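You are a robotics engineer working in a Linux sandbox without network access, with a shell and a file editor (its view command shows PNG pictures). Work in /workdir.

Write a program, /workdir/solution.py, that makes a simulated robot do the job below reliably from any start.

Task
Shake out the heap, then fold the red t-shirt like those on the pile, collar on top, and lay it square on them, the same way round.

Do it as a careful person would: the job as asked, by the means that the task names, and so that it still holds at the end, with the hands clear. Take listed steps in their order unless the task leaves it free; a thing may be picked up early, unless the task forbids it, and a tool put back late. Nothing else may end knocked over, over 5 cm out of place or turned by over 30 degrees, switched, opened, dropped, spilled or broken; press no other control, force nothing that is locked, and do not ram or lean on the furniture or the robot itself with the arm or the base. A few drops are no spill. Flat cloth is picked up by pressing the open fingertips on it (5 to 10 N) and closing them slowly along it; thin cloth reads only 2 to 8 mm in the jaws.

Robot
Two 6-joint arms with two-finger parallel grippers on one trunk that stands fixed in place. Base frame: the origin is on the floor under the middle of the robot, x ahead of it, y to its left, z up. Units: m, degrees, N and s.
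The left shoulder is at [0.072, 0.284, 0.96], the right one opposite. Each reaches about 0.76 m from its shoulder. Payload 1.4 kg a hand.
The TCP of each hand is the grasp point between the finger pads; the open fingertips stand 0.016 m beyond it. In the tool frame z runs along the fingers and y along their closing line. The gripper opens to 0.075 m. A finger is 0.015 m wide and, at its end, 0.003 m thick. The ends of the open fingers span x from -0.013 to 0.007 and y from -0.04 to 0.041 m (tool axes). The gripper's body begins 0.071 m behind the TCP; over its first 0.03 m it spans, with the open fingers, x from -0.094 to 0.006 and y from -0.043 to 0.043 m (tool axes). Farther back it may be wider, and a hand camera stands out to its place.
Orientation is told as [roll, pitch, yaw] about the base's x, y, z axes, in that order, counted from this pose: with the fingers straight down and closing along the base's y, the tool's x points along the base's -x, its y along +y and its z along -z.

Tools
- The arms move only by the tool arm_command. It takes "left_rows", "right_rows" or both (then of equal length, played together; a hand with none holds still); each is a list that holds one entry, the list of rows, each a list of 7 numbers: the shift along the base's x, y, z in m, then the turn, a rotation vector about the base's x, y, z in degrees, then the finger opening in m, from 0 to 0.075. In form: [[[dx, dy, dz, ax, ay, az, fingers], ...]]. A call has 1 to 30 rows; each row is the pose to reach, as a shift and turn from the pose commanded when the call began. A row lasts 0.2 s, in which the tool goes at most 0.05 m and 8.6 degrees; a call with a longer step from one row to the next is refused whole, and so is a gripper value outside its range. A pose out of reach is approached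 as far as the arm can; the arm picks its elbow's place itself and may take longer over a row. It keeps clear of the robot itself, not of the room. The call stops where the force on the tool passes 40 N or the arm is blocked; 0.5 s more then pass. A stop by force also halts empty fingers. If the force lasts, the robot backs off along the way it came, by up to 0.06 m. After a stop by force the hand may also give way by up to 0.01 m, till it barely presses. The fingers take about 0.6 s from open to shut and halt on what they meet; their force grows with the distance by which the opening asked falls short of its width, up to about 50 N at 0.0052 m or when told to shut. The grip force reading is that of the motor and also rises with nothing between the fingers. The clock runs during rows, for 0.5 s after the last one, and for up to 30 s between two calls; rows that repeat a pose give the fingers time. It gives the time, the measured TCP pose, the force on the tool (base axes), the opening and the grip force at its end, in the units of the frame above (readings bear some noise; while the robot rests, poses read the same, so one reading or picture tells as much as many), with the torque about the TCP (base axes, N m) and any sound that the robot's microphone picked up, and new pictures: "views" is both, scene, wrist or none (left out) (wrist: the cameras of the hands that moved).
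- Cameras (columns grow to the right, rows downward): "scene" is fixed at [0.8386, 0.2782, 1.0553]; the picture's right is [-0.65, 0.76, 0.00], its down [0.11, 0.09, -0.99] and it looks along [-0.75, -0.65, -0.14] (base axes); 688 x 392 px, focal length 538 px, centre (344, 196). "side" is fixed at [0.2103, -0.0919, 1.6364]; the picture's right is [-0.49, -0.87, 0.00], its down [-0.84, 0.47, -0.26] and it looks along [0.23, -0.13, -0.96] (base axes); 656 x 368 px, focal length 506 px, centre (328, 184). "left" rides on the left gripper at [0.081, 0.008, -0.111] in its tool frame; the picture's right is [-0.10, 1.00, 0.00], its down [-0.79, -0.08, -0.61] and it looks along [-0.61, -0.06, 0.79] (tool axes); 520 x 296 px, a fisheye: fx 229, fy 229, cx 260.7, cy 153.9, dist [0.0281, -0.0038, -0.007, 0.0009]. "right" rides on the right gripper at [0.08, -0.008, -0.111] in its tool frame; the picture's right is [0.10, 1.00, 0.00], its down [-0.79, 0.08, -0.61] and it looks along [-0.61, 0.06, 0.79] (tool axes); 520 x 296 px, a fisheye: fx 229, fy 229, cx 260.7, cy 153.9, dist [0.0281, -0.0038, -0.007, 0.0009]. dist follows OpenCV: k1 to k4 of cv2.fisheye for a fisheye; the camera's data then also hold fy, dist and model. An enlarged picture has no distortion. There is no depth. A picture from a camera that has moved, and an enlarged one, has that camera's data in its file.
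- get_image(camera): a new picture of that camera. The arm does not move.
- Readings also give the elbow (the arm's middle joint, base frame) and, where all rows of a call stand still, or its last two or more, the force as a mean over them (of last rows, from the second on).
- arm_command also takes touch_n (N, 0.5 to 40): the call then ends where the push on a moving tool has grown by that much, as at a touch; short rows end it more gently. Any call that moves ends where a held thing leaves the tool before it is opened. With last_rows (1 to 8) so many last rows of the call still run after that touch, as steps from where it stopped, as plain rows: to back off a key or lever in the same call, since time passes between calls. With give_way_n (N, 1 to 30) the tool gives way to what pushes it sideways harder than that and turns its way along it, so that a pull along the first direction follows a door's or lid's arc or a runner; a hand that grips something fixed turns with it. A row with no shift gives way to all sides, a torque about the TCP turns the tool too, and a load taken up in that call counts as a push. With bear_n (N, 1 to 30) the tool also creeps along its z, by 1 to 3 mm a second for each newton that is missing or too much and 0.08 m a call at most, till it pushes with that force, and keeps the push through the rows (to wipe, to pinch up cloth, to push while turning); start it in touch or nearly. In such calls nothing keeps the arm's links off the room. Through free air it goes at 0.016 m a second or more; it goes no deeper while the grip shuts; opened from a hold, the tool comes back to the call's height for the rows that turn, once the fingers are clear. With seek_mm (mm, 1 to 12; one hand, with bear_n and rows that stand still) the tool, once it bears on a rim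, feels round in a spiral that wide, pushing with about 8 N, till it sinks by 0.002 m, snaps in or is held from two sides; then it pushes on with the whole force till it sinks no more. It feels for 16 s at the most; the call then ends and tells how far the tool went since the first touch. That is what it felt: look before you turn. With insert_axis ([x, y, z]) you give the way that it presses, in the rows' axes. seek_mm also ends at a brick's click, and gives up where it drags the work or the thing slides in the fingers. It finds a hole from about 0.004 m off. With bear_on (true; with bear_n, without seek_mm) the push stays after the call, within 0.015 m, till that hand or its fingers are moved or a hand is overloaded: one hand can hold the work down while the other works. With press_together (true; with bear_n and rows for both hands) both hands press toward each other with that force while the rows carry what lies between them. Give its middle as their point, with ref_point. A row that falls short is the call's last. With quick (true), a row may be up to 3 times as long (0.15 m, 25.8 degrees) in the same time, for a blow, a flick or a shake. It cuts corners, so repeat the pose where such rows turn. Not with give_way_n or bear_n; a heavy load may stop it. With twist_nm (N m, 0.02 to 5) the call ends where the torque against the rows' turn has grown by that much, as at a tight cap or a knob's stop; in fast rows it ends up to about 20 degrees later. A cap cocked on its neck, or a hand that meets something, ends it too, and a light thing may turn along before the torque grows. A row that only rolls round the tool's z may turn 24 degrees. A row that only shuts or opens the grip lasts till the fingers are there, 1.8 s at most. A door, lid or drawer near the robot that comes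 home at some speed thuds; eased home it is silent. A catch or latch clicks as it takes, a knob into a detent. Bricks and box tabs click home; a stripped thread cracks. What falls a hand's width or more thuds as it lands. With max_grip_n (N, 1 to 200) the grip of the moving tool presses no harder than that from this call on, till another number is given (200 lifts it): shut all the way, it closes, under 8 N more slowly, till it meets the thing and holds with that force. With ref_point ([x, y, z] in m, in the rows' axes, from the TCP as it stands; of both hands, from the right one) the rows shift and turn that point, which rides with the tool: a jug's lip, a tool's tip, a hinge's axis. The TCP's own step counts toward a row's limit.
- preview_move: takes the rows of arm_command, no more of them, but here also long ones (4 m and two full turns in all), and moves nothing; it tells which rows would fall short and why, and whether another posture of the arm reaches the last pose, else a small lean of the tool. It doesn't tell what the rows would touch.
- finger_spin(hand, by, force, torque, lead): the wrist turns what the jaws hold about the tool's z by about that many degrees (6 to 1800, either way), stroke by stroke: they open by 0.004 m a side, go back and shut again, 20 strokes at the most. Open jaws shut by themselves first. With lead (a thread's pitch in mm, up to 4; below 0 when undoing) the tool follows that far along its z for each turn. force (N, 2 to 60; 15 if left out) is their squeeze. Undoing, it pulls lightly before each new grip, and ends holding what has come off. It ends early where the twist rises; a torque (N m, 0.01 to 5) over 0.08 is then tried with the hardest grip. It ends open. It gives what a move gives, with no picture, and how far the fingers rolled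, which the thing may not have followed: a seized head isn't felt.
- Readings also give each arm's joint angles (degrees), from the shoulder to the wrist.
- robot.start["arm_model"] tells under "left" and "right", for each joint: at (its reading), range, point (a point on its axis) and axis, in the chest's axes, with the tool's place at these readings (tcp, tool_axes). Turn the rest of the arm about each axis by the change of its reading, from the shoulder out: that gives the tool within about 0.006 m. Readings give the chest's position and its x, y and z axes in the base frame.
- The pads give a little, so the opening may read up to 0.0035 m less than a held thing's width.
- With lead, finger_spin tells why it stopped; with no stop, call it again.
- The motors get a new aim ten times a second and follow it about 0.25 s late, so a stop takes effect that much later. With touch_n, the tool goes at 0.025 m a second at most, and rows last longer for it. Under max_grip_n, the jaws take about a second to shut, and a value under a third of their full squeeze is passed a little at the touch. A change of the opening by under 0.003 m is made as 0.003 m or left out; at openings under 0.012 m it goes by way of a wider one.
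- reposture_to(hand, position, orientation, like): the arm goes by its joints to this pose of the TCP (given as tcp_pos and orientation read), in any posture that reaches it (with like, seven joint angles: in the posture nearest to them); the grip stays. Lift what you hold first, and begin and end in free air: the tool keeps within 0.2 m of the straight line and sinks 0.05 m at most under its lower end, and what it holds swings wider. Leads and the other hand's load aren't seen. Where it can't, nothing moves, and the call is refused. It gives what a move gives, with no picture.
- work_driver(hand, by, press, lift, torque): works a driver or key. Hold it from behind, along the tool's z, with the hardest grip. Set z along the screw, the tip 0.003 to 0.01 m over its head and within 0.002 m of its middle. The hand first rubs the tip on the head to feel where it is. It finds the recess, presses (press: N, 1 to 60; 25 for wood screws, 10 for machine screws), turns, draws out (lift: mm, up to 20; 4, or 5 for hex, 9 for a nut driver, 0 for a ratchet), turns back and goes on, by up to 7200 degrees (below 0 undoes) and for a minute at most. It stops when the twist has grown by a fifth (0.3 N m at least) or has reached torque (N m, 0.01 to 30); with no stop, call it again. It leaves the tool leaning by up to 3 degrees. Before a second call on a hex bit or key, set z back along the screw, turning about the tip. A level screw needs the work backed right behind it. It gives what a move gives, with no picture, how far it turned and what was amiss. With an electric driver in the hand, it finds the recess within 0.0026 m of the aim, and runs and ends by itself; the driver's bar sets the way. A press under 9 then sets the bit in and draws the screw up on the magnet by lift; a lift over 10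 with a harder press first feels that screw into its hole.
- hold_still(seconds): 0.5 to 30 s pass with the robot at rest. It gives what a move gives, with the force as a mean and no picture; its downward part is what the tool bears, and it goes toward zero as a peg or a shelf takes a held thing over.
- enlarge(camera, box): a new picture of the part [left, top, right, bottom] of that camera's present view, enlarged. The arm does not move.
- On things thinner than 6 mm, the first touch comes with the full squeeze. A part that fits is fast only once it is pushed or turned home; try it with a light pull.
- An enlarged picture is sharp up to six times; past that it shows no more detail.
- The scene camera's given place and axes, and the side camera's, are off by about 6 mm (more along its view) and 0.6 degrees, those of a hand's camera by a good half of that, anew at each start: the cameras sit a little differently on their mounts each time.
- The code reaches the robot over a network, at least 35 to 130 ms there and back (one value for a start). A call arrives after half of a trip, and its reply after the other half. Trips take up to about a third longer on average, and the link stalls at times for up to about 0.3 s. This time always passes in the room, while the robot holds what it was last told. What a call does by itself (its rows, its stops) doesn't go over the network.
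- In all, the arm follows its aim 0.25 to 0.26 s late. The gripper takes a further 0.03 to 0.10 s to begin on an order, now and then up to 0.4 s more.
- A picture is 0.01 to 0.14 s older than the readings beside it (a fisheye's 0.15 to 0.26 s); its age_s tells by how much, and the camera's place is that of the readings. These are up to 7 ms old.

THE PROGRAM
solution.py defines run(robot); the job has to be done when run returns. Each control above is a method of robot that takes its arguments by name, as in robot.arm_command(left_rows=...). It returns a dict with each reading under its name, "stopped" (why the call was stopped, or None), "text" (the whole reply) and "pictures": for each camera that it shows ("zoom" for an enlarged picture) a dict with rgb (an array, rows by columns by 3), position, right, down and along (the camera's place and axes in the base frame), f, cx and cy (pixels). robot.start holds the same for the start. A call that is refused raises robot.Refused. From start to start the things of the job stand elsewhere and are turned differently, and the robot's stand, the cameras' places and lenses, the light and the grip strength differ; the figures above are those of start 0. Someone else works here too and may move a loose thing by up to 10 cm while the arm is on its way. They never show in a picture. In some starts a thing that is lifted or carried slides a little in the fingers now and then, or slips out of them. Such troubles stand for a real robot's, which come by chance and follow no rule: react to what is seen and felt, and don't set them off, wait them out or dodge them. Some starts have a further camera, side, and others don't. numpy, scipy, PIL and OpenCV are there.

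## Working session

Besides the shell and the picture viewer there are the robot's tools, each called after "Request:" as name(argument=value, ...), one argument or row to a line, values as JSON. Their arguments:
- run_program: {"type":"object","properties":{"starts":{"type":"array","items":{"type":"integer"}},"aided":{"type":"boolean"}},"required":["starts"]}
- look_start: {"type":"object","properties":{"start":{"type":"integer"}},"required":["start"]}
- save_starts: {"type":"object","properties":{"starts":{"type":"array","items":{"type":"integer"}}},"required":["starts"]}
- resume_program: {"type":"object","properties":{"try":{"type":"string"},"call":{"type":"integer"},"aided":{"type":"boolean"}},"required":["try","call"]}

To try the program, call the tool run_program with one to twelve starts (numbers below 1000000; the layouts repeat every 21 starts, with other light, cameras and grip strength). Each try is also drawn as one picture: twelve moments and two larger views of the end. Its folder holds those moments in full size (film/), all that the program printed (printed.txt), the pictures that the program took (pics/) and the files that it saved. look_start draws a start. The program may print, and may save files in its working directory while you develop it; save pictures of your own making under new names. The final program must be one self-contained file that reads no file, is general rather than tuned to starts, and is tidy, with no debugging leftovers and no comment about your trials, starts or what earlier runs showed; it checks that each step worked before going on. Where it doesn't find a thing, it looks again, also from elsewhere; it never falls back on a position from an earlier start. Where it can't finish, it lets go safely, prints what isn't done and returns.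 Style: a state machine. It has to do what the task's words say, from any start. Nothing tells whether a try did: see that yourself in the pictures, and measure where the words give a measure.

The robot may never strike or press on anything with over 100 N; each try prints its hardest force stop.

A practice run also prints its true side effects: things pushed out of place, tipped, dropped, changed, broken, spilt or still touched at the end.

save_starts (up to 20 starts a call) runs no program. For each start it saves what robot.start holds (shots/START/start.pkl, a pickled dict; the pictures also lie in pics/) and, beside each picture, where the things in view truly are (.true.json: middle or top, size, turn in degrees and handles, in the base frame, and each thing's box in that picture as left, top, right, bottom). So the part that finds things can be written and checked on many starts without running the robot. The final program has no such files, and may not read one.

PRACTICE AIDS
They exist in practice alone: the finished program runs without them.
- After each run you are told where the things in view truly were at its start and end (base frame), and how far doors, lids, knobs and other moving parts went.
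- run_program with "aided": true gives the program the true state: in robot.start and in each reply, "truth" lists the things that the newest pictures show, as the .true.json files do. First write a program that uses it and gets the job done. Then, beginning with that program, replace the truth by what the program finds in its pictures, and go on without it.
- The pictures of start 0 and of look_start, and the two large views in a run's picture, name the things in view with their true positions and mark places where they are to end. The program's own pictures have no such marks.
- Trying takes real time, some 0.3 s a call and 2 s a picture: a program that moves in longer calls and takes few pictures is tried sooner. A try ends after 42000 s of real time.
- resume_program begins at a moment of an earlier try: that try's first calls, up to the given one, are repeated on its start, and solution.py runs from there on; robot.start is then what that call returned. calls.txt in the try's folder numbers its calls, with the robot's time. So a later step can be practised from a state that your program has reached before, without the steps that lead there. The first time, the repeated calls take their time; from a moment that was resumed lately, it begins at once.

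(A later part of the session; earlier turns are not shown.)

```bash
cd /workdir && cat src/p1_geom.py src/p2_arms.py
```

```text
"""Shake out a red t-shirt, fold it like those on the pile and lay it on them."""
from collections import Counter

import cv2
import numpy as np
from scipy.ndimage import map_coordinates
from scipy.optimize import least_squares
from scipy.spatial.transform import Rotation

HANDS = ('left', 'right')
TABLE_Z = 0.74
UP = np.array([0., 0., 1.])


class Trouble(Exception):
    """A step did not work; the message says how."""


# ---------------------------------------------------------------- geometry

def rx(a):
    c, s = np.cos(np.radians(a)), np.sin(np.radians(a))
    return np.array([[1, 0, 0], [0, c, -s], [0, s, c]])


def ry(a):
    c, s = np.cos(np.radians(a)), np.sin(np.radians(a))
    return np.array([[c, 0, s], [0, 1, 0], [-s, 0, c]])


def rz(a):
    c, s = np.cos(np.radians(a)), np.sin(np.radians(a))
    return np.array([[c, -s, 0], [s, c, 0], [0, 0, 1]])


def to_rotvec(R):
    return Rotation.from_matrix(R).as_rotvec(degrees=True)


def from_rotvec(v):
    return Rotation.from_rotvec(v, degrees=True).as_matrix()


def heading(v):
    return np.degrees(np.arctan2(v[..., 1], v[..., 0]))


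def wrap(a, period=360):
    return (a + period / 2) % period - period / 2


def unit(v):
    return v / np.linalg.norm(v, axis=-1, keepdims=True)


def turned(vectors, angles):
    c, s = np.cos(np.radians(angles)), np.sin(np.radians(angles))
    return np.stack([c * vectors[..., 0] - s * vectors[..., 1], s * vectors[..., 0] + c * vectors[..., 1]], -1)


def towards(angle):
    return turned(np.array([1., 0.]), angle)


def at_height(xy, z):
    xy = np.asarray(xy, float)[..., :2]
    return np.concatenate([xy, np.full(xy.shape[:-1] + (1,), z)], -1)


class Frame:
    """A place and heading on the table: u runs along the heading, v to its left."""

    def __init__(self, x, y, angle):
        self.origin, self.angle = np.array([x, y], float), float(angle)
        self.axes, self.place = rz(angle)[:2, :2], np.array([x, y, angle], float)

    def world(self, uv):
        return self.origin + np.asarray(uv, float) @ self.axes.T

    def local(self, xy):
        return (np.asarray(xy, float)[..., :2] - self.origin) @ self.axes

    def moved(self, uv, turn=0.):
        return Frame(*self.world(uv), self.angle + turn)


# -------------------------------------------------------------- kinematics

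DOWN = np.diag([-1., 1., -1.])
SIDE = {'left': 1., 'right': -1.}
BASE = {'left': np.array([0.06, 0.3, 0.96]), 'right': np.array([0.06, -0.3, 0.96])}
UPPER_ARM, FOREARM, FOREARM_RISE, WRIST_LINK = 0.264, 0.245, 0.06, 0.074
WRIST_TO_TCP = np.array([0.044, 0., 0.1663])
TCP_TO_CAMERA = np.array([0.081, 0., -0.111])
TRUNK_FRONT = 0.165
FINGERTIP = 0.016
JOINT_LOW = np.array([-148., -88., 18., -88., 2., -118.])
JOINT_HIGH = np.array([173., 118., 175., 88., 178., 118.])


def tool(yaw=0., lean=0., roll=0.):
    """Fingers down, leaned towards the heading `yaw`, closing across it unless rolled."""
    return rz(yaw) @ ry(-lean) @ rz(roll) @ DOWN


def forward(hand, q):
    s = -SIDE[hand]
    R = rz(s * q[0])
    p = BASE[hand] + R @ [0.02, 0, 0]
    R = R @ ry(q[1])
    p = p + R @ [0, 0, UPPER_ARM]
    R = R @ ry(q[2] - 90)
    p = p + R @ [FOREARM, 0, FOREARM_RISE]
    R = R @ ry(q[3] - 90)
    p = p + R @ [0, 0, -WRIST_LINK]
    R = R @ rx(-s * (q[4] - 90)) @ rz(-s * q[5]) @ DOWN
    return p + R @ WRIST_TO_TCP, R


def inverse(hand, p, R):
    s = -SIDE[hand]
    w = p - R @ WRIST_TO_TCP - BASE[hand]
    azimuth = heading(w)
    M = rz(-azimuth) @ R @ DOWN
    pitch = np.arctan2(M[0, 2], M[2, 2])
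    swing = np.degrees(np.arcsin(np.clip(-M[1, 2], -1, 1)))
    roll = np.degrees(np.arctan2(M[1, 0], M[1, 1]))
    x = np.hypot(w[0], w[1]) - 0.02 + WRIST_LINK * np.sin(pitch)
    z = w[2] + WRIST_LINK * np.cos(pitch)
    fore = np.hypot(FOREARM, FOREARM_RISE)
    c = (x * x + z * z - UPPER_ARM ** 2 - fore ** 2) / (2 * UPPER_ARM * fore)
    if abs(c) > 1:
        return None
    bend = np.arccos(c)
    q2 = np.degrees(np.arctan2(x, z) - np.arctan2(fore * np.sin(bend), UPPER_ARM + fore * c))
    q3 = np.degrees(bend + np.arctan2(FOREARM_RISE, FOREARM))
    return np.array([s * azimuth, q2, q3, np.degrees(pitch) - q2 - q3 + 180, 90 - s * swing, -s * roll])


def slack(hand, p, R):
    """Degrees left to the nearest joint limit; negative when the pose is out of reach."""
    q = inverse(hand, np.asarray(p, float), R)
    return -99. if q is None else min((q - JOINT_LOW).min(), (JOINT_HIGH - q).min())


def within_reach(hand, p, R):
    """The pose itself or, if it lies just beyond the arm's reach, the nearest one towards the shoulder."""
    inward = unit(BASE[hand] - p + R @ WRIST_TO_TCP)
    for distance in np.arange(0, 0.06, 0.002):
        if inverse(hand, p + (distance - 0.003) * inward, R) is not None and slack(hand, p + distance * inward, R) > 0.5:
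            return p + distance * inward, R
    return p, R


def clear_of_trunk(p, R):
    """Whether the hand's camera and wrist stay in front of the trunk."""
    return min((p + R @ TCP_TO_CAMERA)[0] - 0.02, (p - R @ WRIST_TO_TCP)[0] - 0.03) > TRUNK_FRONT


def read_pose(reply, hand):
    turn = Rotation.from_euler('xyz', reply[hand + '_orientation'], degrees=True)
    return np.array(reply[hand + '_tcp_pos']), turn.as_matrix() @ DOWN


def leaning(hand, p, yaw=0., lean=0., roll=0., room=4., limits=(-30, 110)):
    """The pose at p whose lean is nearest to the wished one and within reach."""
    p = np.array(p, float)
    for trial in sorted(range(limits[0], limits[1] + 1, 2), key=lambda t: abs(t - lean)):
        R = tool(yaw, trial, roll)
        if slack(hand, p, R) > room:
            return p, R
    raise Trouble(f'the {hand} hand cannot reach {np.round(p, 2)}')


# ------------------------------------------------------------------ motion

class Arms:
    """Keeps the commanded poses and sends rows to the robot."""

    def __init__(self, robot):
        self.robot, self.reply = robot, robot.start
        self.aim = {h: read_pose(self.reply, h) for h in HANDS}
        self.opening = {h: self.width(h) if self.width(h) > 0.015 else 0. for h in HANDS}
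        self.in_step, self.deeper = True, {h: 0. for h in HANDS}

    def width(self, hand):
        return min(self.reply[hand + '_gripper_width'], 0.075)

    def holds(self, hand):
        return self.opening[hand] == 0 and self.width(hand) > 0.0008

    def path(self, *hands):
        return Path(self, hands or HANDS)

    def play(self, rows, views=None, **options):
        count = len(next(iter(rows.values())))
        for first in range(0, count, 30):
            part = {h: r[first:first + 30] for h, r in rows.items()}
            arguments = {h + '_rows': [[[*map(float, p - self.aim[h][0]), *map(float, to_rotvec(R @ self.aim[h][1].T)),
                                         float(opening)] for p, R, opening in r]] for h, r in part.items()}
            if views and first + 30 >= count:
                arguments['views'] = views
            try:
                self.reply = self.robot.arm_command(**arguments, **options)
            except self.robot.Refused as refusal:
                raise Trouble(f'a move was refused: {refusal}')
            short = next((line for line in self.reply['text'].splitlines() if 'out of reach' in line), None)
            cut = self.reply['stopped'] or short
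            if 'touch_n' in options and cut and "row's line" in cut:
                self.aim.update({h: self._reached(h, r[-1][0]) for h, r in part.items()})
                break
            for h, r in part.items():
                self.aim[h] = read_pose(self.reply, h) if cut else r[-1][:2]
                self.opening[h] = r[-1][2] if not cut else self.width(h) if self.width(h) > 0.015 else 0.
            if cut:
                self.in_step &= not short
                raise Trouble(cut)
        return self.reply

    def _reached(self, hand, goal):
        """The commanded pose after a touch has ended a straight move to the goal."""
        start, R = self.aim[hand]
        way = unit(goal - start)
        return start + way * (way @ (read_pose(self.reply, hand)[0] - start)), R

    def get_in_step(self):
        """After a move fell short, the commanded poses are known only roughly: set them anew."""
        if not self.in_step:
            for hand, (p, R) in self.aim.items():
                angles = Rotation.from_matrix(R @ DOWN).as_euler('xyz', degrees=True)
                try:
                    self.reply = self.robot.reposture_to(hand=hand, position=p.tolist(), orientation=angles.tolist(),
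                                                         like=self.reply[hand + '_joint angles'])
                except self.robot.Refused:
                    self.aim[hand] = read_pose(self.reply, hand)
            self.in_step = True


class Path:
    """Rows for one or both hands, put together stretch by stretch."""

    def __init__(self, arms, hands):
        self.arms, self.rows = arms, {h: [] for h in hands}
        self.at, self.opening = dict(arms.aim), dict(arms.opening)

    @staticmethod
    def _between(hand, start, goal, count, by_joints):
        """Poses along the straight line or, if so wished or that leaves the reach, along the joints' way."""
        steps = np.arange(1, count + 1) / count
        turn = to_rotvec(goal[1] @ start[1].T)
        line = [within_reach(hand, start[0] + (goal[0] - start[0]) * s, from_rotvec(turn * s) @ start[1]) for s in steps]
        a, b = inverse(hand, *start), inverse(hand, *goal)
        if a is None or b is None or not by_joints and all(slack(hand, *pose) > 0.4 for pose in line):
            return line
        return [forward(hand, a + (b - a) * s) for s in steps]

    def to(self, goals, step=0.047, turn=8.3, rows=1, by_joints=False, opening=None):
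        """Move the given hands together, in as few rows as the step and turn per row allow."""
        goals = {h: within_reach(h, np.array(g[0], float), g[1]) for h, g in goals.items()}
        while True:
            poses = {h: self._between(h, self.at[h], g, rows, by_joints) for h, g in goals.items()}
            need = max([max(np.linalg.norm(b[0] - a[0]) / step, np.linalg.norm(to_rotvec(b[1] @ a[1].T)) / turn)
                        for h in poses for a, b in zip([self.at[h]] + poses[h], poses[h])], default=0)
            if need <= 1 or rows > 90:
                break
            rows = max(rows + 1, int(rows * need))
        for h in self.rows:
            begin = self.opening[h]
            if h in goals:
                self.at[h] = goals[h]
                self.opening[h] = begin if opening is None else opening
            widths = np.linspace(begin, self.opening[h], rows + 1)[1:]
            self.rows[h] += [(*pose, w) for pose, w in zip(poses.get(h, [self.at[h]] * rows), widths)]
        return self

    def by(self, shift, hands=None, **how):
        return self.to({h: (self.at[h][0] + shift, self.at[h][1]) for h in hands or self.rows}, **how)

    def wait(self, rows=1):
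        return self.to({}, rows=rows)

    def fingers(self, opening, hands=None):
        """Set the opening for the rows that follow."""
        self.opening.update({h: opening for h in hands or self.rows})
        return self

    def run(self, **options):
        rows, self.rows = self.rows, {h: [] for h in self.rows}
        reply = self.arms.play(rows, **options)
        self.at, self.opening = dict(self.arms.aim), dict(self.arms.opening)
        return reply
```

```bash
cd /workdir && cat src/p3_cam.py src/p4_things.py
```

```text
# ----------------------------------------------------------------- cameras

class View:
    """A picture with its camera, which may be turned about the fingertips to correct it."""

    def __init__(self, picture, hand, reply):
        self.picture, self.rgb, self.hand, self.reply = picture, picture['rgb'], hand, reply
        self.pivot, R = read_pose(reply, hand)
        azimuth = heading(self.pivot - R @ WRIST_TO_TCP - BASE[hand])
        pitch_axis = rz(azimuth)[:, 1]
        self.wrist_axes = np.array([pitch_axis, unit(np.cross(pitch_axis, R[:, 2])), R[:, 2]]).T
        self.clear = clear_of_hand(picture, reply[hand + '_gripper_width'])
        self.correct(np.zeros(3))

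    def correct(self, turn, shift=0.):
        c, R = self.picture, from_rotvec(turn)
        self.turn, self.shift = turn, shift
        self.position = self.pivot + R @ (c['position'] - self.pivot) + shift
        self.axes = R @ np.array([c['right'], c['down'], c['along']]).T
        return self

    def _distort(self, angle):
        k, a = self.picture['dist'], angle * angle
        return 1 + a * (k[0] + a * (k[1] + a * (k[2] + a * k[3])))

    def project(self, points):
        c = self.picture
        x, y, z = np.moveaxis((np.asarray(points, float) - self.position) @ self.axes, -1, 0)
        if 'dist' in c:
            r = np.hypot(x, y) + 1e-12
            angle = np.arctan2(r, z)
            scale = angle * self._distort(np.minimum(angle, 1.4)) / r
        else:
            scale = 1 / np.maximum(z, 1e-6)
        return np.stack([c['cx'] + c['f'] * scale * x, c['cy'] + c.get('fy', c['f']) * scale * y], -1)

    def rays(self, pixels):
        c = self.picture
        x = (pixels[..., 0] - c['cx']) / c['f']
        y = (pixels[..., 1] - c['cy']) / c.get('fy', c['f'])
        z = np.ones_like(x)
        if 'dist' in c:
            angle = r = np.hypot(x, y) + 1e-12
            for _ in range(6):
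                angle = r / self._distort(angle)
            z = r / np.tan(angle)
        return unit(np.stack([x, y, z], -1)) @ self.axes.T

    def on_plane(self, pixels, z):
        d = self.rays(np.asarray(pixels, float))
        return self.position + d * ((z - self.position[2]) / d[..., 2])[..., None]


def sample(image, pixels, order=1):
    return map_coordinates(image, [pixels[..., 1], pixels[..., 0]], order=order)


def clear_of_hand(picture, opening):
    """Mask of the pixels that neither the gripper nor the lens's rim covers."""
    mask = np.zeros(picture['rgb'].shape[:2], np.uint8)
    if 'dist' not in picture:
        return mask + 1
    cv2.circle(mask, (260, 154), 250, 1, -1)
    mask[:2] = mask[-2:] = 0
    for s in (-1, 1):
        finger = np.array([(-14, 108), (14, 108), (100, 215), (100, 296), (-14, 296)], float)
        finger[:, 0] = 260 + s * (finger[:, 0] + 760 * opening)
        cv2.fillPoly(mask, [finger.astype(np.int32)], 0)
    mask[212:, 130:395] = 0
    return mask


def table_colour(view):
    """The table top's colour as this camera shows it."""
    pixels = view.project(at_height(np.mgrid[0.42:0.8:0.02, -0.9:0.28:0.02].reshape(2, -1).T, TABLE_Z))
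    pixels = pixels[sample(view.clear, pixels, 0) > 0].astype(int)
    colours = view.rgb[pixels[:, 1], pixels[:, 0]].astype(float)
    return np.median(colours[colours[:, 2] >= np.median(colours[:, 2])], 0) if len(colours) > 30 else None


class TableEdges:
    """The table's near edge (0) and left edge (1) as one hand-camera view shows them."""

    INWARD = np.array([[1., 0, 0], [0, -1, 0]])

    def __init__(self, view, white):
        self.view = view
        rgb = cv2.GaussianBlur(view.rgb.astype(np.float32), (0, 0), 0.9) / white
        light = rgb.mean(2)
        likeness = light - 1.5 * (rgb.max(2) - rgb.min(2))
        self.likeness = np.minimum(likeness / np.percentile(likeness[view.clear > 0], 85), 1.2)
        self.on_table = np.clip((self.likeness - 0.5) / 0.15, 0, 1) * view.clear
        self.rays = [np.zeros((0, 3))] * 2

    def _line(self, edge, offset, span, slope, count):
        """Pixels along an edge and the pixel directions that lead onto the table."""
        along = np.linspace(*span, count)
        across = np.asarray(offset)[..., None] + np.asarray(slope)[..., None] * (along - np.mean(span))
        along = np.broadcast_to(along, across.shape)
        points = at_height(np.stack([along, across] if edge else [across, along], -1), TABLE_Z)
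        pixels = self.view.project(points)
        normal = unit(np.gradient(pixels, axis=-2))[..., ::-1] * [1, -1]
        inward = self.view.project(points + 0.003 * self.INWARD[edge]) - pixels
        return pixels, normal * np.sign((normal * inward).sum(-1, keepdims=True))

    def search(self, edge, limits, span, most_slope):
        """Find the edge among the lines within these limits; returns its offset, or None."""
        offset, slope = np.meshgrid(np.arange(*limits, 0.003), np.arange(-most_slope, most_slope, 0.008))
        pixels, inward = self._line(edge, offset, span, slope, 50)
        inner, outer = pixels + 2.5 * inward, pixels - 2.5 * inward
        step = np.clip(sample(self.likeness, inner) - sample(self.likeness, outer), 0, 0.25)
        weight = sample(self.on_table, inner) * sample(self.on_table, pixels + 10 * inward)
        strength = (step * weight * sample(self.view.clear, outer, 0)).mean(-1)
        best = np.unravel_index(strength.argmax(), strength.shape)
        if strength[best] > 0.035:
            self._trace(edge, *self._line(edge, offset[best], span, slope[best], 100))
            return offset[best]

    def _trace(self, edge, pixels, inward):
        """Keep the rays through the steepest steps close to a line."""
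        s = np.arange(-4.5, 4.51, 0.5)
        across = pixels[:, None] + s[:, None] * inward[:, None]
        profile = sample(self.likeness, across)
        step = profile[:, 4:] - profile[:, :-4]
        rows, best = np.arange(len(step)), step.argmax(1).clip(1, step.shape[1] - 2)
        a, b, c = (step[rows, best + i] for i in (-1, 0, 1))
        found = pixels + (s[2:-2][best] + 0.25 * (a - c) / np.minimum(a - 2 * b + c, -1e-6))[:, None] * inward
        good = (b > 0.06) & (b >= a) & (b >= c) & (sample(self.view.clear, across, 0).min(1) > 0)
        self.rays[edge] = self.view.rays(found[good & (sample(self.on_table, across[:, -1]) > 0.5)]) @ self.view.axes

    def misfit(self, corner):
        """How far, in pixels, the traced edges lie off those through the table's corner."""
        normals = unit(np.cross(at_height(corner, TABLE_Z) - self.view.position, np.cross(self.INWARD, UP)))
        return np.concatenate([r @ self.view.axes.T @ n for r, n in zip(self.rays, normals)]) * self.view.picture['f']


def robust_fit(misfits, priors, start):
    """Least squares that lets go of outliers among the misfits (pixels)."""
    x = np.array(start, float)
    for scale in (4., 0.7):
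        def errors(y):
            m = misfits(y)
            return np.r_[0.5 * np.sign(m) * np.sqrt(np.log1p((m / scale) ** 2)), priors(y)]
        x = least_squares(errors, x, max_nfev=30).x
    misfits(x)
    return x


class Eyes:
    """Takes hand-camera pictures and corrects their cameras by the table's edges.

    The hands are truly turned a few degrees off their readings, about the fingertips.
    """

    def __init__(self, robot):
        self.robot = robot
        self.wrist_error = {h: np.zeros(3) for h in HANDS}
        self.white, self.corner, self.seen = {}, None, []

    def view(self, reply, hand):
        view = View(reply['pictures'][hand], hand, reply)
        return view.correct(view.wrist_axes @ self.wrist_error[hand])

    def calibrate(self, reply):
        """Add this reply's pictures to those that fix the table's near left corner and the wrists' errors."""
        for hand in HANDS:
            if hand in reply['pictures']:
                view = self.view(reply, hand)
                white = self.white.get(hand, table_colour(view))
                if white is not None:
                    self.white[hand] = white
                    self.seen.append(TableEdges(view, white))
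                    self._find_edges(self.seen[-1], 0.05)
        if self.corner is None:
            return False

        def misfits(x):
            for edges, own in zip(self.seen, x[8:].reshape(-1, 6)):
                wrist = x[2:8].reshape(2, 3)[HANDS.index(edges.view.hand)]
                edges.view.correct(edges.view.wrist_axes @ wrist + own[:3], own[3:] / 1000)
            return np.concatenate([edges.misfit(self.corner + x[:2] / 1000) for edges in self.seen])

        spread = np.r_[100, 100, [2.5, 1.5, 3.5] * 2, [0.7, 0.7, 0.7, 3, 3, 3] * len(self.seen)]
        x = robust_fit(misfits, lambda x: x / spread,
                       np.r_[0, 0, self.wrist_error['left'], self.wrist_error['right'], np.zeros(6 * len(self.seen))])
        self.corner = self.corner + x[:2] / 1000
        self.wrist_error = dict(zip(HANDS, x[2:8].reshape(2, 3)))
        return True

    def _find_edges(self, edges, doubt):
        y = edges.view.position[1]
        half = 1.6 * (edges.view.position[2] - TABLE_Z)
        span = max(y - half, -0.95), min(y + half, 0.28)
        if self.corner is None:
            near = edges.search(0, (0.12, 0.55), span, 0.16)
            left = near and edges.search(1, (0.15, 0.6), (near + 0.04, near + 0.45), 0.16)
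            self.corner = np.array([near, left]) if left else None
        else:
            near, left = self.corner
            doubt_left = doubt * (1 + 2 * abs(left - y))
            edges.search(0, (near - doubt, near + doubt), span, 3 * doubt)
            edges.search(1, (left - doubt_left, left + doubt_left), (near + 0.02, near + min(half, 0.55)), 3 * doubt)

    def survey(self, reply, hand):
        """A view from afar, set right by the table's edges in it."""
        view = self.view(reply, hand)
        edges, turn = TableEdges(view, self.white[hand]), view.turn
        self._find_edges(edges, 0.03)

        def misfits(x):
            view.correct(turn + x[:3], x[3:] / 1000)
            return edges.misfit(self.corner)

        robust_fit(misfits, lambda x: x / [0.8, 0.8, 0.8, 3, 3, 3], np.zeros(6))
        return view

    def enlarged(self, view, points):
        """A sharper picture of these points from the camera that took the view."""
        pixels = view.project(points)
        size = view.rgb.shape[1::-1]
        low = np.clip(pixels.min(0), 0, np.subtract(size, 24))
        high = np.clip(pixels.max(0), low + 24, size)
        picture = self.robot.enlarge(camera=view.hand, box=[int(v) for v in (*low, *high)])['pictures']['zoom']
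        return View(picture, view.hand, view.reply).correct(view.turn, view.shift)

    def top(self, view, z, box=None, cell=0.002):
        near, left = self.corner
        return TopView(view, self.white[view.hand], z, box or (near - 0.08, near + 0.78, left - 1.38, left + 0.04), cell)


class TopView:
    """A picture redrawn as a map of the plane at height z: rows run along x, columns along y."""

    def __init__(self, view, white, z, box, cell):
        self.view, self.z, self.cell, self.origin = view, z, cell, np.array([box[0], box[2]])
        self.points = np.moveaxis(np.mgrid[box[0]:box[1]:cell, box[2]:box[3]:cell], 0, -1)
        pixels = view.project(at_height(self.points, z)).astype(np.float32)
        self.rgb = (cv2.remap(view.rgb, pixels, None, cv2.INTER_CUBIC) + 3.) / (white + 3)
        self.clear = cv2.remap(view.clear, pixels, None, cv2.INTER_NEAREST) > 0
        r, g, b = np.moveaxis(np.log(cv2.GaussianBlur(self.rgb, (0, 0), 1.)), -1, 0)
        self.hue, self.chroma = np.degrees(np.arctan2(g - b, r - g)), np.hypot(g - b, r - g)

    def coloured(self, hues, chroma):
        mask = (self.hue > hues[0]) & (self.hue < hues[1]) & (self.chroma > chroma) & (self.rgb.max(2) > 0.15)
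        return cv2.morphologyEx((mask & self.clear).astype(np.uint8), cv2.MORPH_OPEN, np.ones((3, 3), np.uint8))

    def outline(self, mask):
        """The outline of the largest patch, as points on the table, and its area."""
        contours = cv2.findContours(mask, cv2.RETR_EXTERNAL, cv2.CHAIN_APPROX_NONE)[0]
        if not contours:
            return np.zeros((0, 2)), 0.
        contour = max(contours, key=cv2.contourArea)
        return self.origin + contour[:, 0, ::-1] * self.cell, cv2.contourArea(contour) * self.cell ** 2

    def in_sight(self, points):
        """Which of the points lie well within what the camera sees."""
        return self.value(cv2.erode(self.clear.astype(np.uint8), np.ones((5, 5))), points, 0) > 0

    def value(self, image, points, order=1):
        return sample(image, ((points - self.origin) / self.cell)[..., ::-1], order)


# ---------------------------------------------------------- tray and pile

RED = (-15, 30), 0.33
CARDBOARD = (34, 63), 0.17
TRAY_HEIGHT = 0.055
PILE_HEIGHT, SHIRT_HEIGHT = 0.042, 0.02
PILE_TOP = TABLE_Z + PILE_HEIGHT


class Box(Frame):
    """A rectangle on the table; `half` holds half its length (along u) and half its width."""

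    def __init__(self, x, y, angle, half):
        super().__init__(x, y, angle)
        self.half = np.array(half, float)

    def corners(self):
        return self.world(self.half * [(-1, -1), (1, -1), (1, 1), (-1, 1)])

    def turned_to(self, angle):
        """The same rectangle, described by the one of its four headings nearest to angle."""
        quarters = int(np.round(wrap(angle - self.angle) / 90))
        return Box(*self.origin, wrap(self.angle + 90 * quarters), self.half[::-1] if quarters % 2 else self.half)

    def lengthwise(self, angle):
        """The same rectangle, headed along its longer side and within a right angle of angle."""
        longer = self.angle + (90 if self.half[1] > self.half[0] else 0)
        return self.turned_to(angle + wrap(longer - angle, 180))

    def gap(self, places, half):
        """The clearance to rectangles of this half size at these places (rows of x, y, angle)."""
        offset, angle = self.local(places[..., :2]), places[..., 2] - self.angle
        c, s = abs(np.cos(np.radians(angle)))[..., None], abs(np.sin(np.radians(angle)))[..., None]
        along_own = abs(offset) - self.half - c * half - s * half[::-1]
        along_theirs = abs(turned(offset, -angle)) - half - c * self.half - s * self.half[::-1]
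        return np.maximum(along_own, along_theirs).max(-1)


def outside(polygon, points):
    """Signed distance of points from a convex, anticlockwise polygon."""
    normals = unit(np.roll(polygon, -1, 0) - polygon)[:, ::-1] * [1, -1]
    return ((points[:, None] - polygon) * normals).sum(-1).max(1)


def fit_box(top, mask, depth, tolerance):
    """The upright box, with its top in the map's plane, that has the mask's outline; None if there is none."""
    outline, area = top.outline(cv2.morphologyEx(mask, cv2.MORPH_CLOSE, np.ones((5, 5), np.uint8)))
    if area < 0.02:
        return None
    (x, y), size, angle = cv2.minAreaRect(outline.astype(np.float32))
    seen = top.in_sight(outline)
    if seen.mean() < 0.85:
        return None
    eye = top.view.position
    shrink = (eye[2] - top.z) / (eye[2] - top.z + depth)

    def errors(p):
        rim = Box(*p[:3], p[3:]).corners()
        hull = np.vstack([rim, eye[:2] + (rim - eye[:2]) * shrink])
        return outside(hull[cv2.convexHull(hull.astype(np.float32), returnPoints=False)[:, 0]], outline[seen][::2])

    fit = least_squares(errors, [x, y, angle, size[0] / 2, size[1] / 2], loss='cauchy', f_scale=0.003,
                        x_scale=[1, 1, 400, 1, 1])
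    return Box(*fit.x[:3], fit.x[3:]) if np.percentile(abs(fit.fun), 70) < tolerance and min(fit.x[3:]) > 0.06 else None


def find_tray(eyes, view):
    top = eyes.top(view, TABLE_Z + TRAY_HEIGHT)
    return fit_box(top, top.coloured(*CARDBOARD), TRAY_HEIGHT, 0.005)


def pile_mask(top):
    """Cloth that is neither red nor the colour of cardboard."""
    return top.coloured((65, 181), 0.25) | top.coloured((-181, -60), 0.2)


def find_pile(eyes, view):
    top = eyes.top(view, PILE_TOP - 0.005)
    return fit_box(top, pile_mask(top), PILE_HEIGHT - 0.01, 0.008)


def find_stack(eyes, view):
    """The pile with the red shirt on it."""
    top = eyes.top(view, PILE_TOP + SHIRT_HEIGHT / 2)
    return fit_box(top, pile_mask(top) | top.coloured(*RED), PILE_HEIGHT + SHIRT_HEIGHT / 2 - 0.005, 0.012)


def find_parcel(eyes, view, z):
    """The folded red shirt, where it lies at height z."""
    top = eyes.top(view, z + SHIRT_HEIGHT * 0.7)
    return fit_box(top, top.coloured(*RED), SHIRT_HEIGHT / 2, 0.012)


def neckline(eyes, view, neck, z):
    """How clearly the round seam of a collar's front stands out from the cloth's grain.

    The frame `neck` lies in the middle of the shirt's upper edge and heads away from its body.
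    """
    zoom = eyes.enlarged(view, at_height(neck.world([(0.01, -0.08), (0.01, 0.08), (-0.11, -0.08), (-0.11, 0.08)]), z))
    x, y = neck.origin
    top = eyes.top(zoom, z, (x - 0.15, x + 0.15, y - 0.15, y + 0.15), 0.0005)
    shade = np.log(top.rgb.mean(2)).astype(np.float32)
    seams = cv2.GaussianBlur(shade, (0, 0), 7) - cv2.GaussianBlur(shade, (0, 0), 2)
    u, v, radius = (a[..., None] for a in np.mgrid[-0.085:-0.045:0.001, -0.014:0.0141:0.002, 0.045:0.066:0.005])
    around = np.radians(np.linspace(-55, 55, 60))

    def darkness(bend):
        rise = 1 - np.cos(around)
        arcs = np.stack([u + radius * (rise if bend > 0 else rise.max() - rise), v + radius * np.sin(around)], -1)
        return np.percentile(top.value(seams, neck.world(arcs)), 35, axis=-1)

    like_a_collar, the_other_way = darkness(1), darkness(-1)
    return (like_a_collar.max() - the_other_way.mean()) / the_other_way.std()
```

```bash
cd /workdir && cat src/p5_shirt.py src/p6_moves.py
```

```text
# ------------------------------------------------------ the shirt's shape
#
# The shirt's frame lies in the middle of its hem and heads for its collar.

HALF_WIDTH, LENGTH, ARMPIT = 0.16, 0.425, 0.26
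CLOTH_Z = TABLE_Z + 0.006
FOLD_LINE, PARCEL_LENGTH = 0.088, 0.215


class Cloth:
    """The outline of the red cloth on the table."""

    def __init__(self, top):
        self.top = top
        self.outline, self.area = top.outline(top.coloured(*RED))
        mask = np.zeros(top.clear.shape, np.uint8)
        if self.area:
            cv2.fillPoly(mask, [np.round((self.outline - top.origin) / top.cell)[:, ::-1].astype(np.int32)], 1)
        self.points = top.points[mask > 0]
        inner, outer = (cv2.distanceTransform(m, cv2.DIST_L2, 5) for m in (mask, 1 - mask))
        self._depth = (inner - outer) * top.cell

    def depth(self, points):
        """How far inside the outline the points lie; negative outside."""
        return self.top.value(self._depth + 1, points) - 1

    def tip(self, direction, near=None, within=0.06):
        """The outline's outermost point in this direction, if so wished of those near a point."""
        ahead = self.outline @ towards(direction)
        if near is not None:
            ahead = ahead - 2 * np.maximum(np.linalg.norm(self.outline - near, axis=1) - within, 0)
        return self.outline[ahead.argmax()]

    def inside(self, tip, inset):
        """The point that lies this far into the cloth from a tip."""
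        return tip + inset * unit(self.points[np.linalg.norm(self.points - tip, axis=1) < 0.035].mean(0) - tip)

    def tips(self):
        return np.unique([self.tip(direction) for direction in range(0, 360, 10)], axis=0)

    def far_ends(self):
        """Pairs of tips, those that lie farthest apart first."""
        tips = self.tips()
        return sorted(((a, b) for i, a in enumerate(tips) for b in tips[:i]), key=lambda ends: -np.linalg.norm(ends[0] - ends[1]))

    def hem(self, axis):
        """The two tips most like the ends of the hem of a shirt that heads roughly along `axis`, and how like (0 to 1)."""
        best = None, 0.
        for a, b in self.far_ends():
            up = unit(turned(b - a, 90))
            up *= np.sign(up @ (self.points.mean(0) - a))
            if 1.45 * HALF_WIDTH < np.linalg.norm(b - a) < 2.15 * HALF_WIDTH and abs(wrap(heading(up) - axis)) < 30:
                edges = np.vstack([np.linspace(a, b, 20), np.linspace(a, a + 0.12 * up, 10), np.linspace(b, b + 0.12 * up, 10)])
                likeness = np.exp(-(self.depth(edges) / 0.018) ** 2).mean()
                best = max(best, ((a, b), likeness), key=lambda pair: pair[1])
        return best

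    def body(self, guess, half):
        """The frame and half width that fit the hem and the sides below the sleeves."""
        points = self.outline[guess.local(self.outline)[:, 0] < ARMPIT - 0.04]
        if len(points) < 50:
            raise Trouble('the shirt is not where it was laid')

        def errors(x):
            u, v = Frame(*x[:3]).local(points).T
            return np.maximum(-u, abs(v) - x[3])

        x = least_squares(errors, [*guess.place, half], loss='cauchy', f_scale=0.004, x_scale=[1, 1, 300, 1]).x
        return Frame(*x[:3]), x[3]

    def follow(self, frame, side):
        """The shirt's frame again, by the hem, the collar and the side that is still spread out."""
        u, v = frame.local(self.outline).T
        hem, edge = (u < 0.03) & (abs(v) < 0.06), (u > 0.06) & (u < ARMPIT - 0.04) & (side * v > FOLD_LINE + 0.03)
        if min(hem.sum(), edge.sum()) < 10:
            return frame
        origin = frame.world([np.median(u[hem]), np.median(v[edge]) - side * HALF_WIDTH])
        return Frame(*origin, heading(self.neck(frame).origin - origin))

    def neck(self, frame):
        """The middle of the collar's edge, between its two tips, as a frame that heads like the shirt's."""
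        ends = [self.tip(frame.angle + 15 * s, frame.world([LENGTH + 0.01, 0.052 * s]), 0.03) for s in (1, -1)]
        return Frame(*np.mean(ends, 0), frame.angle).moved([-0.012, 0])

    def extent(self, frame, side, low, high):
        """How far the cloth reaches to this side (1 left, -1 right) between two levels above the hem."""
        u, v = frame.local(self.outline).T
        return np.max(side * v[(u > low) & (u < high)], initial=-1.)

    def sleeve_hold(self, frame, side):
        u, v = frame.local(self.points).T
        outer = (u > ARMPIT - 0.04) & (side * v > self.extent(frame, side, ARMPIT - 0.04, LENGTH) - 0.026)
        return np.array([u[outer].mean(), side * v[outer].mean()])

    def hem_corner(self, frame, side):
        """Where the hem and a side meet, in the shirt's frame and mirrored to its left."""
        u, v = frame.local(self.outline).T
        v = side * v
        close = (u < 0.1) & (v > HALF_WIDTH - 0.06)
        if close.sum() < 20:
            raise Trouble('a corner of the hem is not to be seen')
        return np.array([np.percentile(u[close], 10), np.percentile(v[close & (u < u[close].min() + 0.05)], 85)])

    def flaw_of_side(self, frame, side):
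        """What keeps this side from lying spread out, or None."""
        if self.extent(frame, side, ARMPIT - 0.03, LENGTH) < HALF_WIDTH + 0.025:
            return 'a sleeve is turned in'
        if self.depth(frame.world([LENGTH - 0.05, side * 0.11])) < 0:
            return 'a shoulder is turned in'
        edge = frame.world([(u, side * HALF_WIDTH) for u in np.arange(0.04, 0.21, 0.02)])
        if self.depth(edge).min() < -0.02 or self.depth(frame.world([0, side * HALF_WIDTH])) < -0.035:
            return 'a side is turned in'

    def flaw_of_fold(self, frame, side):
        """What is wrong with this side, which has been turned over, or None."""
        widths = [self.extent(frame, side, u, u + 0.06) for u in np.arange(0.02, 0.36, 0.06)]
        if max(widths) > FOLD_LINE + 0.024 or min(widths) < FOLD_LINE - 0.028:
            return 'a side is not folded straight'

    def flaw(self, frame, half):
        """What keeps the shirt from lying spread out, or None."""
        u, v = frame.local(self.neck(frame).origin)
        if half < HALF_WIDTH - 0.009 or u < LENGTH - 0.018:
            return 'it lies in creases'
        if abs(v) > 0.018:
            return 'it lies askew'
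        return self.flaw_of_side(frame, 1) or self.flaw_of_side(frame, -1)


def find_cloth(eyes, view):
    cloth = Cloth(eyes.top(view, CLOTH_Z))
    return cloth if cloth.area > 0.008 else None


# ---------------------------------------------------------- handling cloth

ASIDE = {h: forward(h, [-10, 0, 55, 82, 90, 0]) for h in HANDS}
PINCH_Z = TABLE_Z + 0.002


def other(hand):
    return HANDS[1 - HANDS.index(hand)]


def viewpoint(point):
    """The right hand's pose for looking down on this point, past the fingers."""
    outward = np.asarray(point) - BASE['right'][:2]
    past = min(np.degrees(0.19 / np.linalg.norm(outward)), 36)
    return forward('right', [min(heading(outward) + past, 62), 9, 33, 77, 105, -108])


def fingertips_at(hand, point, yaw=0., free=20., lean=0., room=4.):
    """A pose with the fingertips at the point, closing across `yaw` give or take `free`, and fairly upright."""
    options = [(abs(t - lean) + 30 * (d / max(free, 1)) ** 2, yaw + d, t)
               for d in np.arange(-free, free + 1, 5.) for t in range(-30, 47, 2)]
    for _, y, t in sorted(options):
        R = tool(y, t)
        p = np.asarray(point, float) - FINGERTIP * R[:, 2]
        if clear_of_trunk(p, R) and slack(hand, p, R) > room and slack(hand, p + 0.05 * UP, R) > 1:
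            return p, R
    raise Trouble(f'the {hand} hand cannot reach {np.round(point, 2)}')


def nearest_to(hand, point, yaw, free, lean=0.):
    """The same, but a point that is too far away is drawn in towards the shoulder."""
    inward = unit(at_height(BASE[hand] - point, 0))
    for distance in np.arange(0.004, 0.15, 0.008):
        try:
            fingertips_at(hand, point + (distance - 0.008) * inward, yaw, free, lean, room=2)
            return fingertips_at(hand, point + max(distance - 0.004, 0) * inward, yaw, free, lean, room=5)
        except Trouble:
            continue
    raise Trouble(f'the {hand} hand cannot reach {np.round(point, 2)}')


def crosswise(hand, point, axis, tilt=0., aside=20., room=4.):
    """A pose with the fingertips at the point that closes along `axis`.

    The fingers point towards the other hand, to keep the wrists apart, and forward by about `tilt`.
    """
    options = [(abs(t - tilt) + 0.7 * abs(inward - aside), t, inward) for t in range(-30, 91, 3) for inward in range(0, 66, 5)]
    for _, t, inward in sorted(options):
        R = rz(axis) @ ry(-t) @ tool(-90 * SIDE[hand], inward)
        p = np.asarray(point, float) - FINGERTIP * R[:, 2]
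        if slack(hand, p, R) > room:
            return p, R
    raise Trouble(f'the {hand} hand cannot reach {np.round(point, 2)}')


def raised(poses, height):
    return {h: (p + height * UP, R) for h, (p, R) in poses.items()}


def pinch(path, poses, opening=0.035, lift=0.015):
    """Press the open fingertips on the cloth, close them along it and raise it a little."""
    arms, hands = path.arms, list(poses)
    depth = {h: np.interp(np.linalg.norm((p - BASE[h])[:2]), [0.3, 0.5], [0.008, 0.011]) + arms.deeper[h]
             for h, (p, R) in poses.items()}
    path.fingers(opening, hands).to(raised(poses, 0.05), by_joints=True).to(raised(poses, 0.012), step=0.02)
    path.to({h: (p - depth[h] * UP, R) for h, (p, R) in poses.items()}, rows=3).by(-0.0005 * UP, hands)
    try:
        path.run()
        path.by(0.002 * UP, hands, opening=0.014, rows=3).by(0.001 * UP, hands, opening=0.).by(0.003 * UP, hands, rows=3)
        path.by((lift + 0.005) * UP, hands, step=0.02).run()
    except Trouble as trouble:
        for h in hands:
            arms.deeper[h] -= 0.003 * (h in str(trouble) and 'force' in str(trouble))
        raise
    for h in hands:
        if not arms.holds(h):
            arms.deeper[h] = min(arms.deeper[h] + 0.0015, 0.004)
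            raise Trouble(f'the {h} hand caught no cloth')


def let_go(path, hands=HANDS, opening=0.03):
    return path.by(0.001 * UP, hands, opening=opening).by(0.002 * UP, hands, rows=2)


def draw_back(path, hands=HANDS):
    return path.to({h: (path.at[h][0] - 0.05 * path.at[h][1][:, 2] + 0.02 * UP, path.at[h][1]) for h in hands}, step=0.03)


def abreast(x, z, lean, half_span, y=0.):
    return {h: leaning(h, [x, y + SIDE[h] * half_span, z], 0, lean) for h in HANDS}


def lift_and_stretch(arms):
    """Raise the cloth by the two pinches and part the hands until it is taut; returns half their distance."""
    left, right = (arms.aim[h][0] for h in HANDS)
    half_span = np.clip(np.linalg.norm(left - right) / 2, 0.125, 0.22)
    path = arms.path().to(abreast(0.43, 1.04, 45, half_span, (left[1] + right[1]) / 4))
    path.to(abreast(0.45, 1.26, 75, half_span)).run()
    path.to({h: (at_height([0.45, SIDE[h] * 0.27], 1.26), path.at[h][1]) for h in HANDS}, step=0.01).run(touch_n=5)
    return (arms.aim['left'][0][1] - arms.aim['right'][0][1]) / 2 - 0.006


def shake(arms, half_span):
    path = arms.path()
    for x, z in ((0.45, 1.26), (0.52, 1.17), (0.42, 1.29), (0.52, 1.17), (0.42, 1.29)):
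        path.to(abreast(x, z, 75, half_span), step=0.149, turn=25).wait(1)
    path.run(quick=True)


def fling(arms, half_span, end_x):
    """Swing the hanging shirt out over the table, draw it down flat towards the robot and let go."""
    path = arms.path()
    if arms.aim['left'][0][2] < 1:
        path.to(abreast(0.42, 1.0, 40, half_span))
    path.to(abreast(0.33, 1.22, 70, half_span)).run()
    for x, z, lean in ((0.42, 1.22, 70), (0.55, 1.21, 78), (0.66, 1.17, 82), (0.67, 1.15, 82), (0.67, 1.04, 74),
                       (0.63, 0.91, 54), (0.57, 0.83, 36)):
        path.to(abreast(x, z, lean, half_span), step=0.149, turn=25)
    path.run(quick=True)
    draw_back(let_go(path.to(abreast(end_x, TABLE_Z + 0.028, 10, half_span), step=0.035))).run()


def lay_sideways(arms, near_x, far_x):
    """Lay the hem, held by its corners, in line with the robot's view: the left hand's end far, the right hand's near."""
    def at(near, far, y, z):
        return {'left': leaning('left', [far, y, z], heading(np.array([far, y]) - BASE['left'][:2]), 30),
                'right': leaning('right', [near, y - 0.01, z], 25, 10)}

    path = arms.path().to(abreast(0.42, 1.0, 40, 0.145)).to(at(0.33, 0.55, -0.12, 1.17))
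    path.to(at(near_x, far_x - 0.03, -0.2, 1.0)).to(at(near_x, far_x - 0.02, -0.15, 0.84))
    path.to(at(near_x, far_x, 0., TABLE_Z + 0.026), step=0.035)
    draw_back(let_go(path)).run()


def fold_side(arms, shirt, hand, sleeve, hem):
    """Turn the side next to this hand over: it takes the sleeve and the other hand the corner of the hem."""
    side, helper = SIDE[hand], other(hand)

    def at(angle, above=0., beyond=0.):
        c, s = np.cos(np.radians(angle)), np.sin(np.radians(angle))

        def point(hold, line):
            arm = hold[1] - line
            return at_height(shirt.world([hold[0], side * (line + arm * c - beyond)]), PINCH_Z + above + 0.7 * arm * s)

        return {hand: nearest_to(hand, point(sleeve, FOLD_LINE), shirt.angle, 25 if angle else 15),
                helper: fingertips_at(helper, point(hem, hem[1] - 0.05), shirt.angle + side * (58 + angle / 15), 5, 28 + angle / 20)}

    waiting = leaning(helper, at_height(shirt.world([0.03, -side * 0.2]), 0.9))
    path = arms.path().fingers(0.035).to({hand: at(0, 0.1)[hand], helper: waiting}, by_joints=True)
    pinch(path, at(0), lift=0.012)
    for angle in (50, 90, 130, 165):
        path.to(at(angle, 0.01), step=0.035)
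    let_go(path.to(at(180, 0.012, -0.003)), opening=0.025).to(at(180, 0.02, 0.013)).by([-0.01, 0, 0.05], step=0.03)
    path.to({helper: waiting, hand: leaning(hand, at_height(shirt.world([0.22, side * 0.1]), 0.9), 0, 20)}, by_joints=True)
    path.to({hand: leaning(hand, at_height(shirt.world([0.1, side * 0.24]), 0.92))}, by_joints=True).run()


def across(frame, u, z, half, tilt=0., aside=20.):
    """Poses for both hands on the two sides of a strip, closing along it."""
    return {h: crosswise(h, at_height(frame.world([u, SIDE[h] * half]), z), frame.angle, tilt, aside) for h in HANDS}


def come_from_the_sides(arms, poses, opening):
    wide = {h: (p + [0, SIDE[h] * 0.05, 0.08], R) for h, (p, R) in poses.items()}
    return arms.path().fingers(opening).to(wide, by_joints=True)


def fold_hem_to_collar(arms, strip, half):
    """Draw the strip nearer by its hem, then turn the hem over to the collar."""
    half, start, end = half - 0.016, 0.012, 0.40
    poses = across(strip, start, PINCH_Z, half)
    path = come_from_the_sides(arms, poses, 0.035)
    pinch(path, poses)
    strip = strip.moved([min(0.225 - strip.origin[0], 0), 0])
    path.to(across(strip, start, 0.765, half), step=0.03)
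    for share, z, tilt in ((0.08, 0.83, 0), (0.25, 0.89, -10), (0.5, 0.915, -20), (0.78, 0.87, -30), (0.93, 0.81, -30), (1, 0.78, -30)):
        path.to(across(strip, start + share * (end - start), z, half, tilt), step=0.04)
    let_go(path).to(across(strip, end + 0.025, 0.795, half, -30)).by(0.06 * UP)
    path.to({h: (path.at[h][0] + [-0.08, SIDE[h] * 0.08, 0.03], path.at[h][1]) for h in HANDS}).run()


def swing_round(arms, parcel, near_x):
    """Pinch the left end of the fold and lead it round, so that the folded shirt trails half round on the table."""
    def at(point, turn, z):
        azimuth = heading(point - BASE['right'][:2])
        for lean in range(0, 50, 2):
            R = tool(azimuth, lean, parcel.angle - 60 + turn - azimuth)
            p = at_height(point, z) - FINGERTIP * R[:, 2]
            if slack('right', p, R) > 4:
                break
        return {'right': (p, R)}

    hold, radius, first_turn = parcel.world(parcel.half * [-1, 1] + [0.018, -0.02]), 0.16, 30
    path = arms.path('right')
    pinch(path, at(hold, 0, PINCH_Z + 0.006), opening=0.05, lift=0.012)
    nearest = np.array([near_x, hold[1] - 0.03])
    path.to(at(nearest, first_turn, TABLE_Z + 0.02), step=0.025)
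    pivot = nearest - radius * towards(parcel.angle + 140 + first_turn)
    for turn in np.linspace(first_turn, 180 - parcel.angle, 11)[1:]:
        path.to(at(pivot + radius * towards(parcel.angle + 140 + turn), turn, TABLE_Z + 0.02), step=0.025)
    draw_back(let_go(path.wait(1), ['right']), ['right']).run()


def lay_on_pile(arms, fold, z, inward, pile):
    """Lift the folded shirt by its fold and lay it on the pile, the collar first and facing up.

    `fold` lies in the middle of the fold, at height z, and heads away from the robot;
    the shirt lies beyond it (inward 1) or before it (inward -1).
    """
    def at(frame, u, height, tilt):
        return across(frame, u, height, 0.074, tilt, 35)

    poses = at(fold, 0.016 * inward, z + 0.008, 15 * inward)
    path = come_from_the_sides(arms, poses, 0.05)
    pinch(path, poses, opening=0.05, lift=0.02)
    for u, height in ((0.04, 0.13), (0.1, 0.23), (0.08, 0.28)):
        path.to(at(fold, u * inward, z + height, 10), step=0.04)
    collar = pile.moved([PARCEL_LENGTH / 2 + 0.012, 0])
    path.to(at(collar, 0.04, PILE_TOP + PARCEL_LENGTH + 0.02, 10), step=0.04).wait(1)
    path.to(at(collar, 0.035, PILE_TOP + PARCEL_LENGTH - 0.01, 10), step=0.02).wait(2)
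    for angle in (20, 40, 60, 78, 90):
        c, s = abs(np.cos(np.radians(angle))), np.sin(np.radians(angle))
        path.to(at(collar, 0.035 - (PARCEL_LENGTH + 0.02) * s ** 1.35,
                   PILE_TOP + 0.018 + (PARCEL_LENGTH - 0.028) * c ** 1.35, 10 + angle / 4.5), step=0.03)
    let_go(path.wait(2), opening=0.035).to(at(collar, -PARCEL_LENGTH - 0.015, PILE_TOP + 0.05, 30), step=0.02).by(0.06 * UP)
    path.by([0, 0.12, 0.04], ['left']).run()
```

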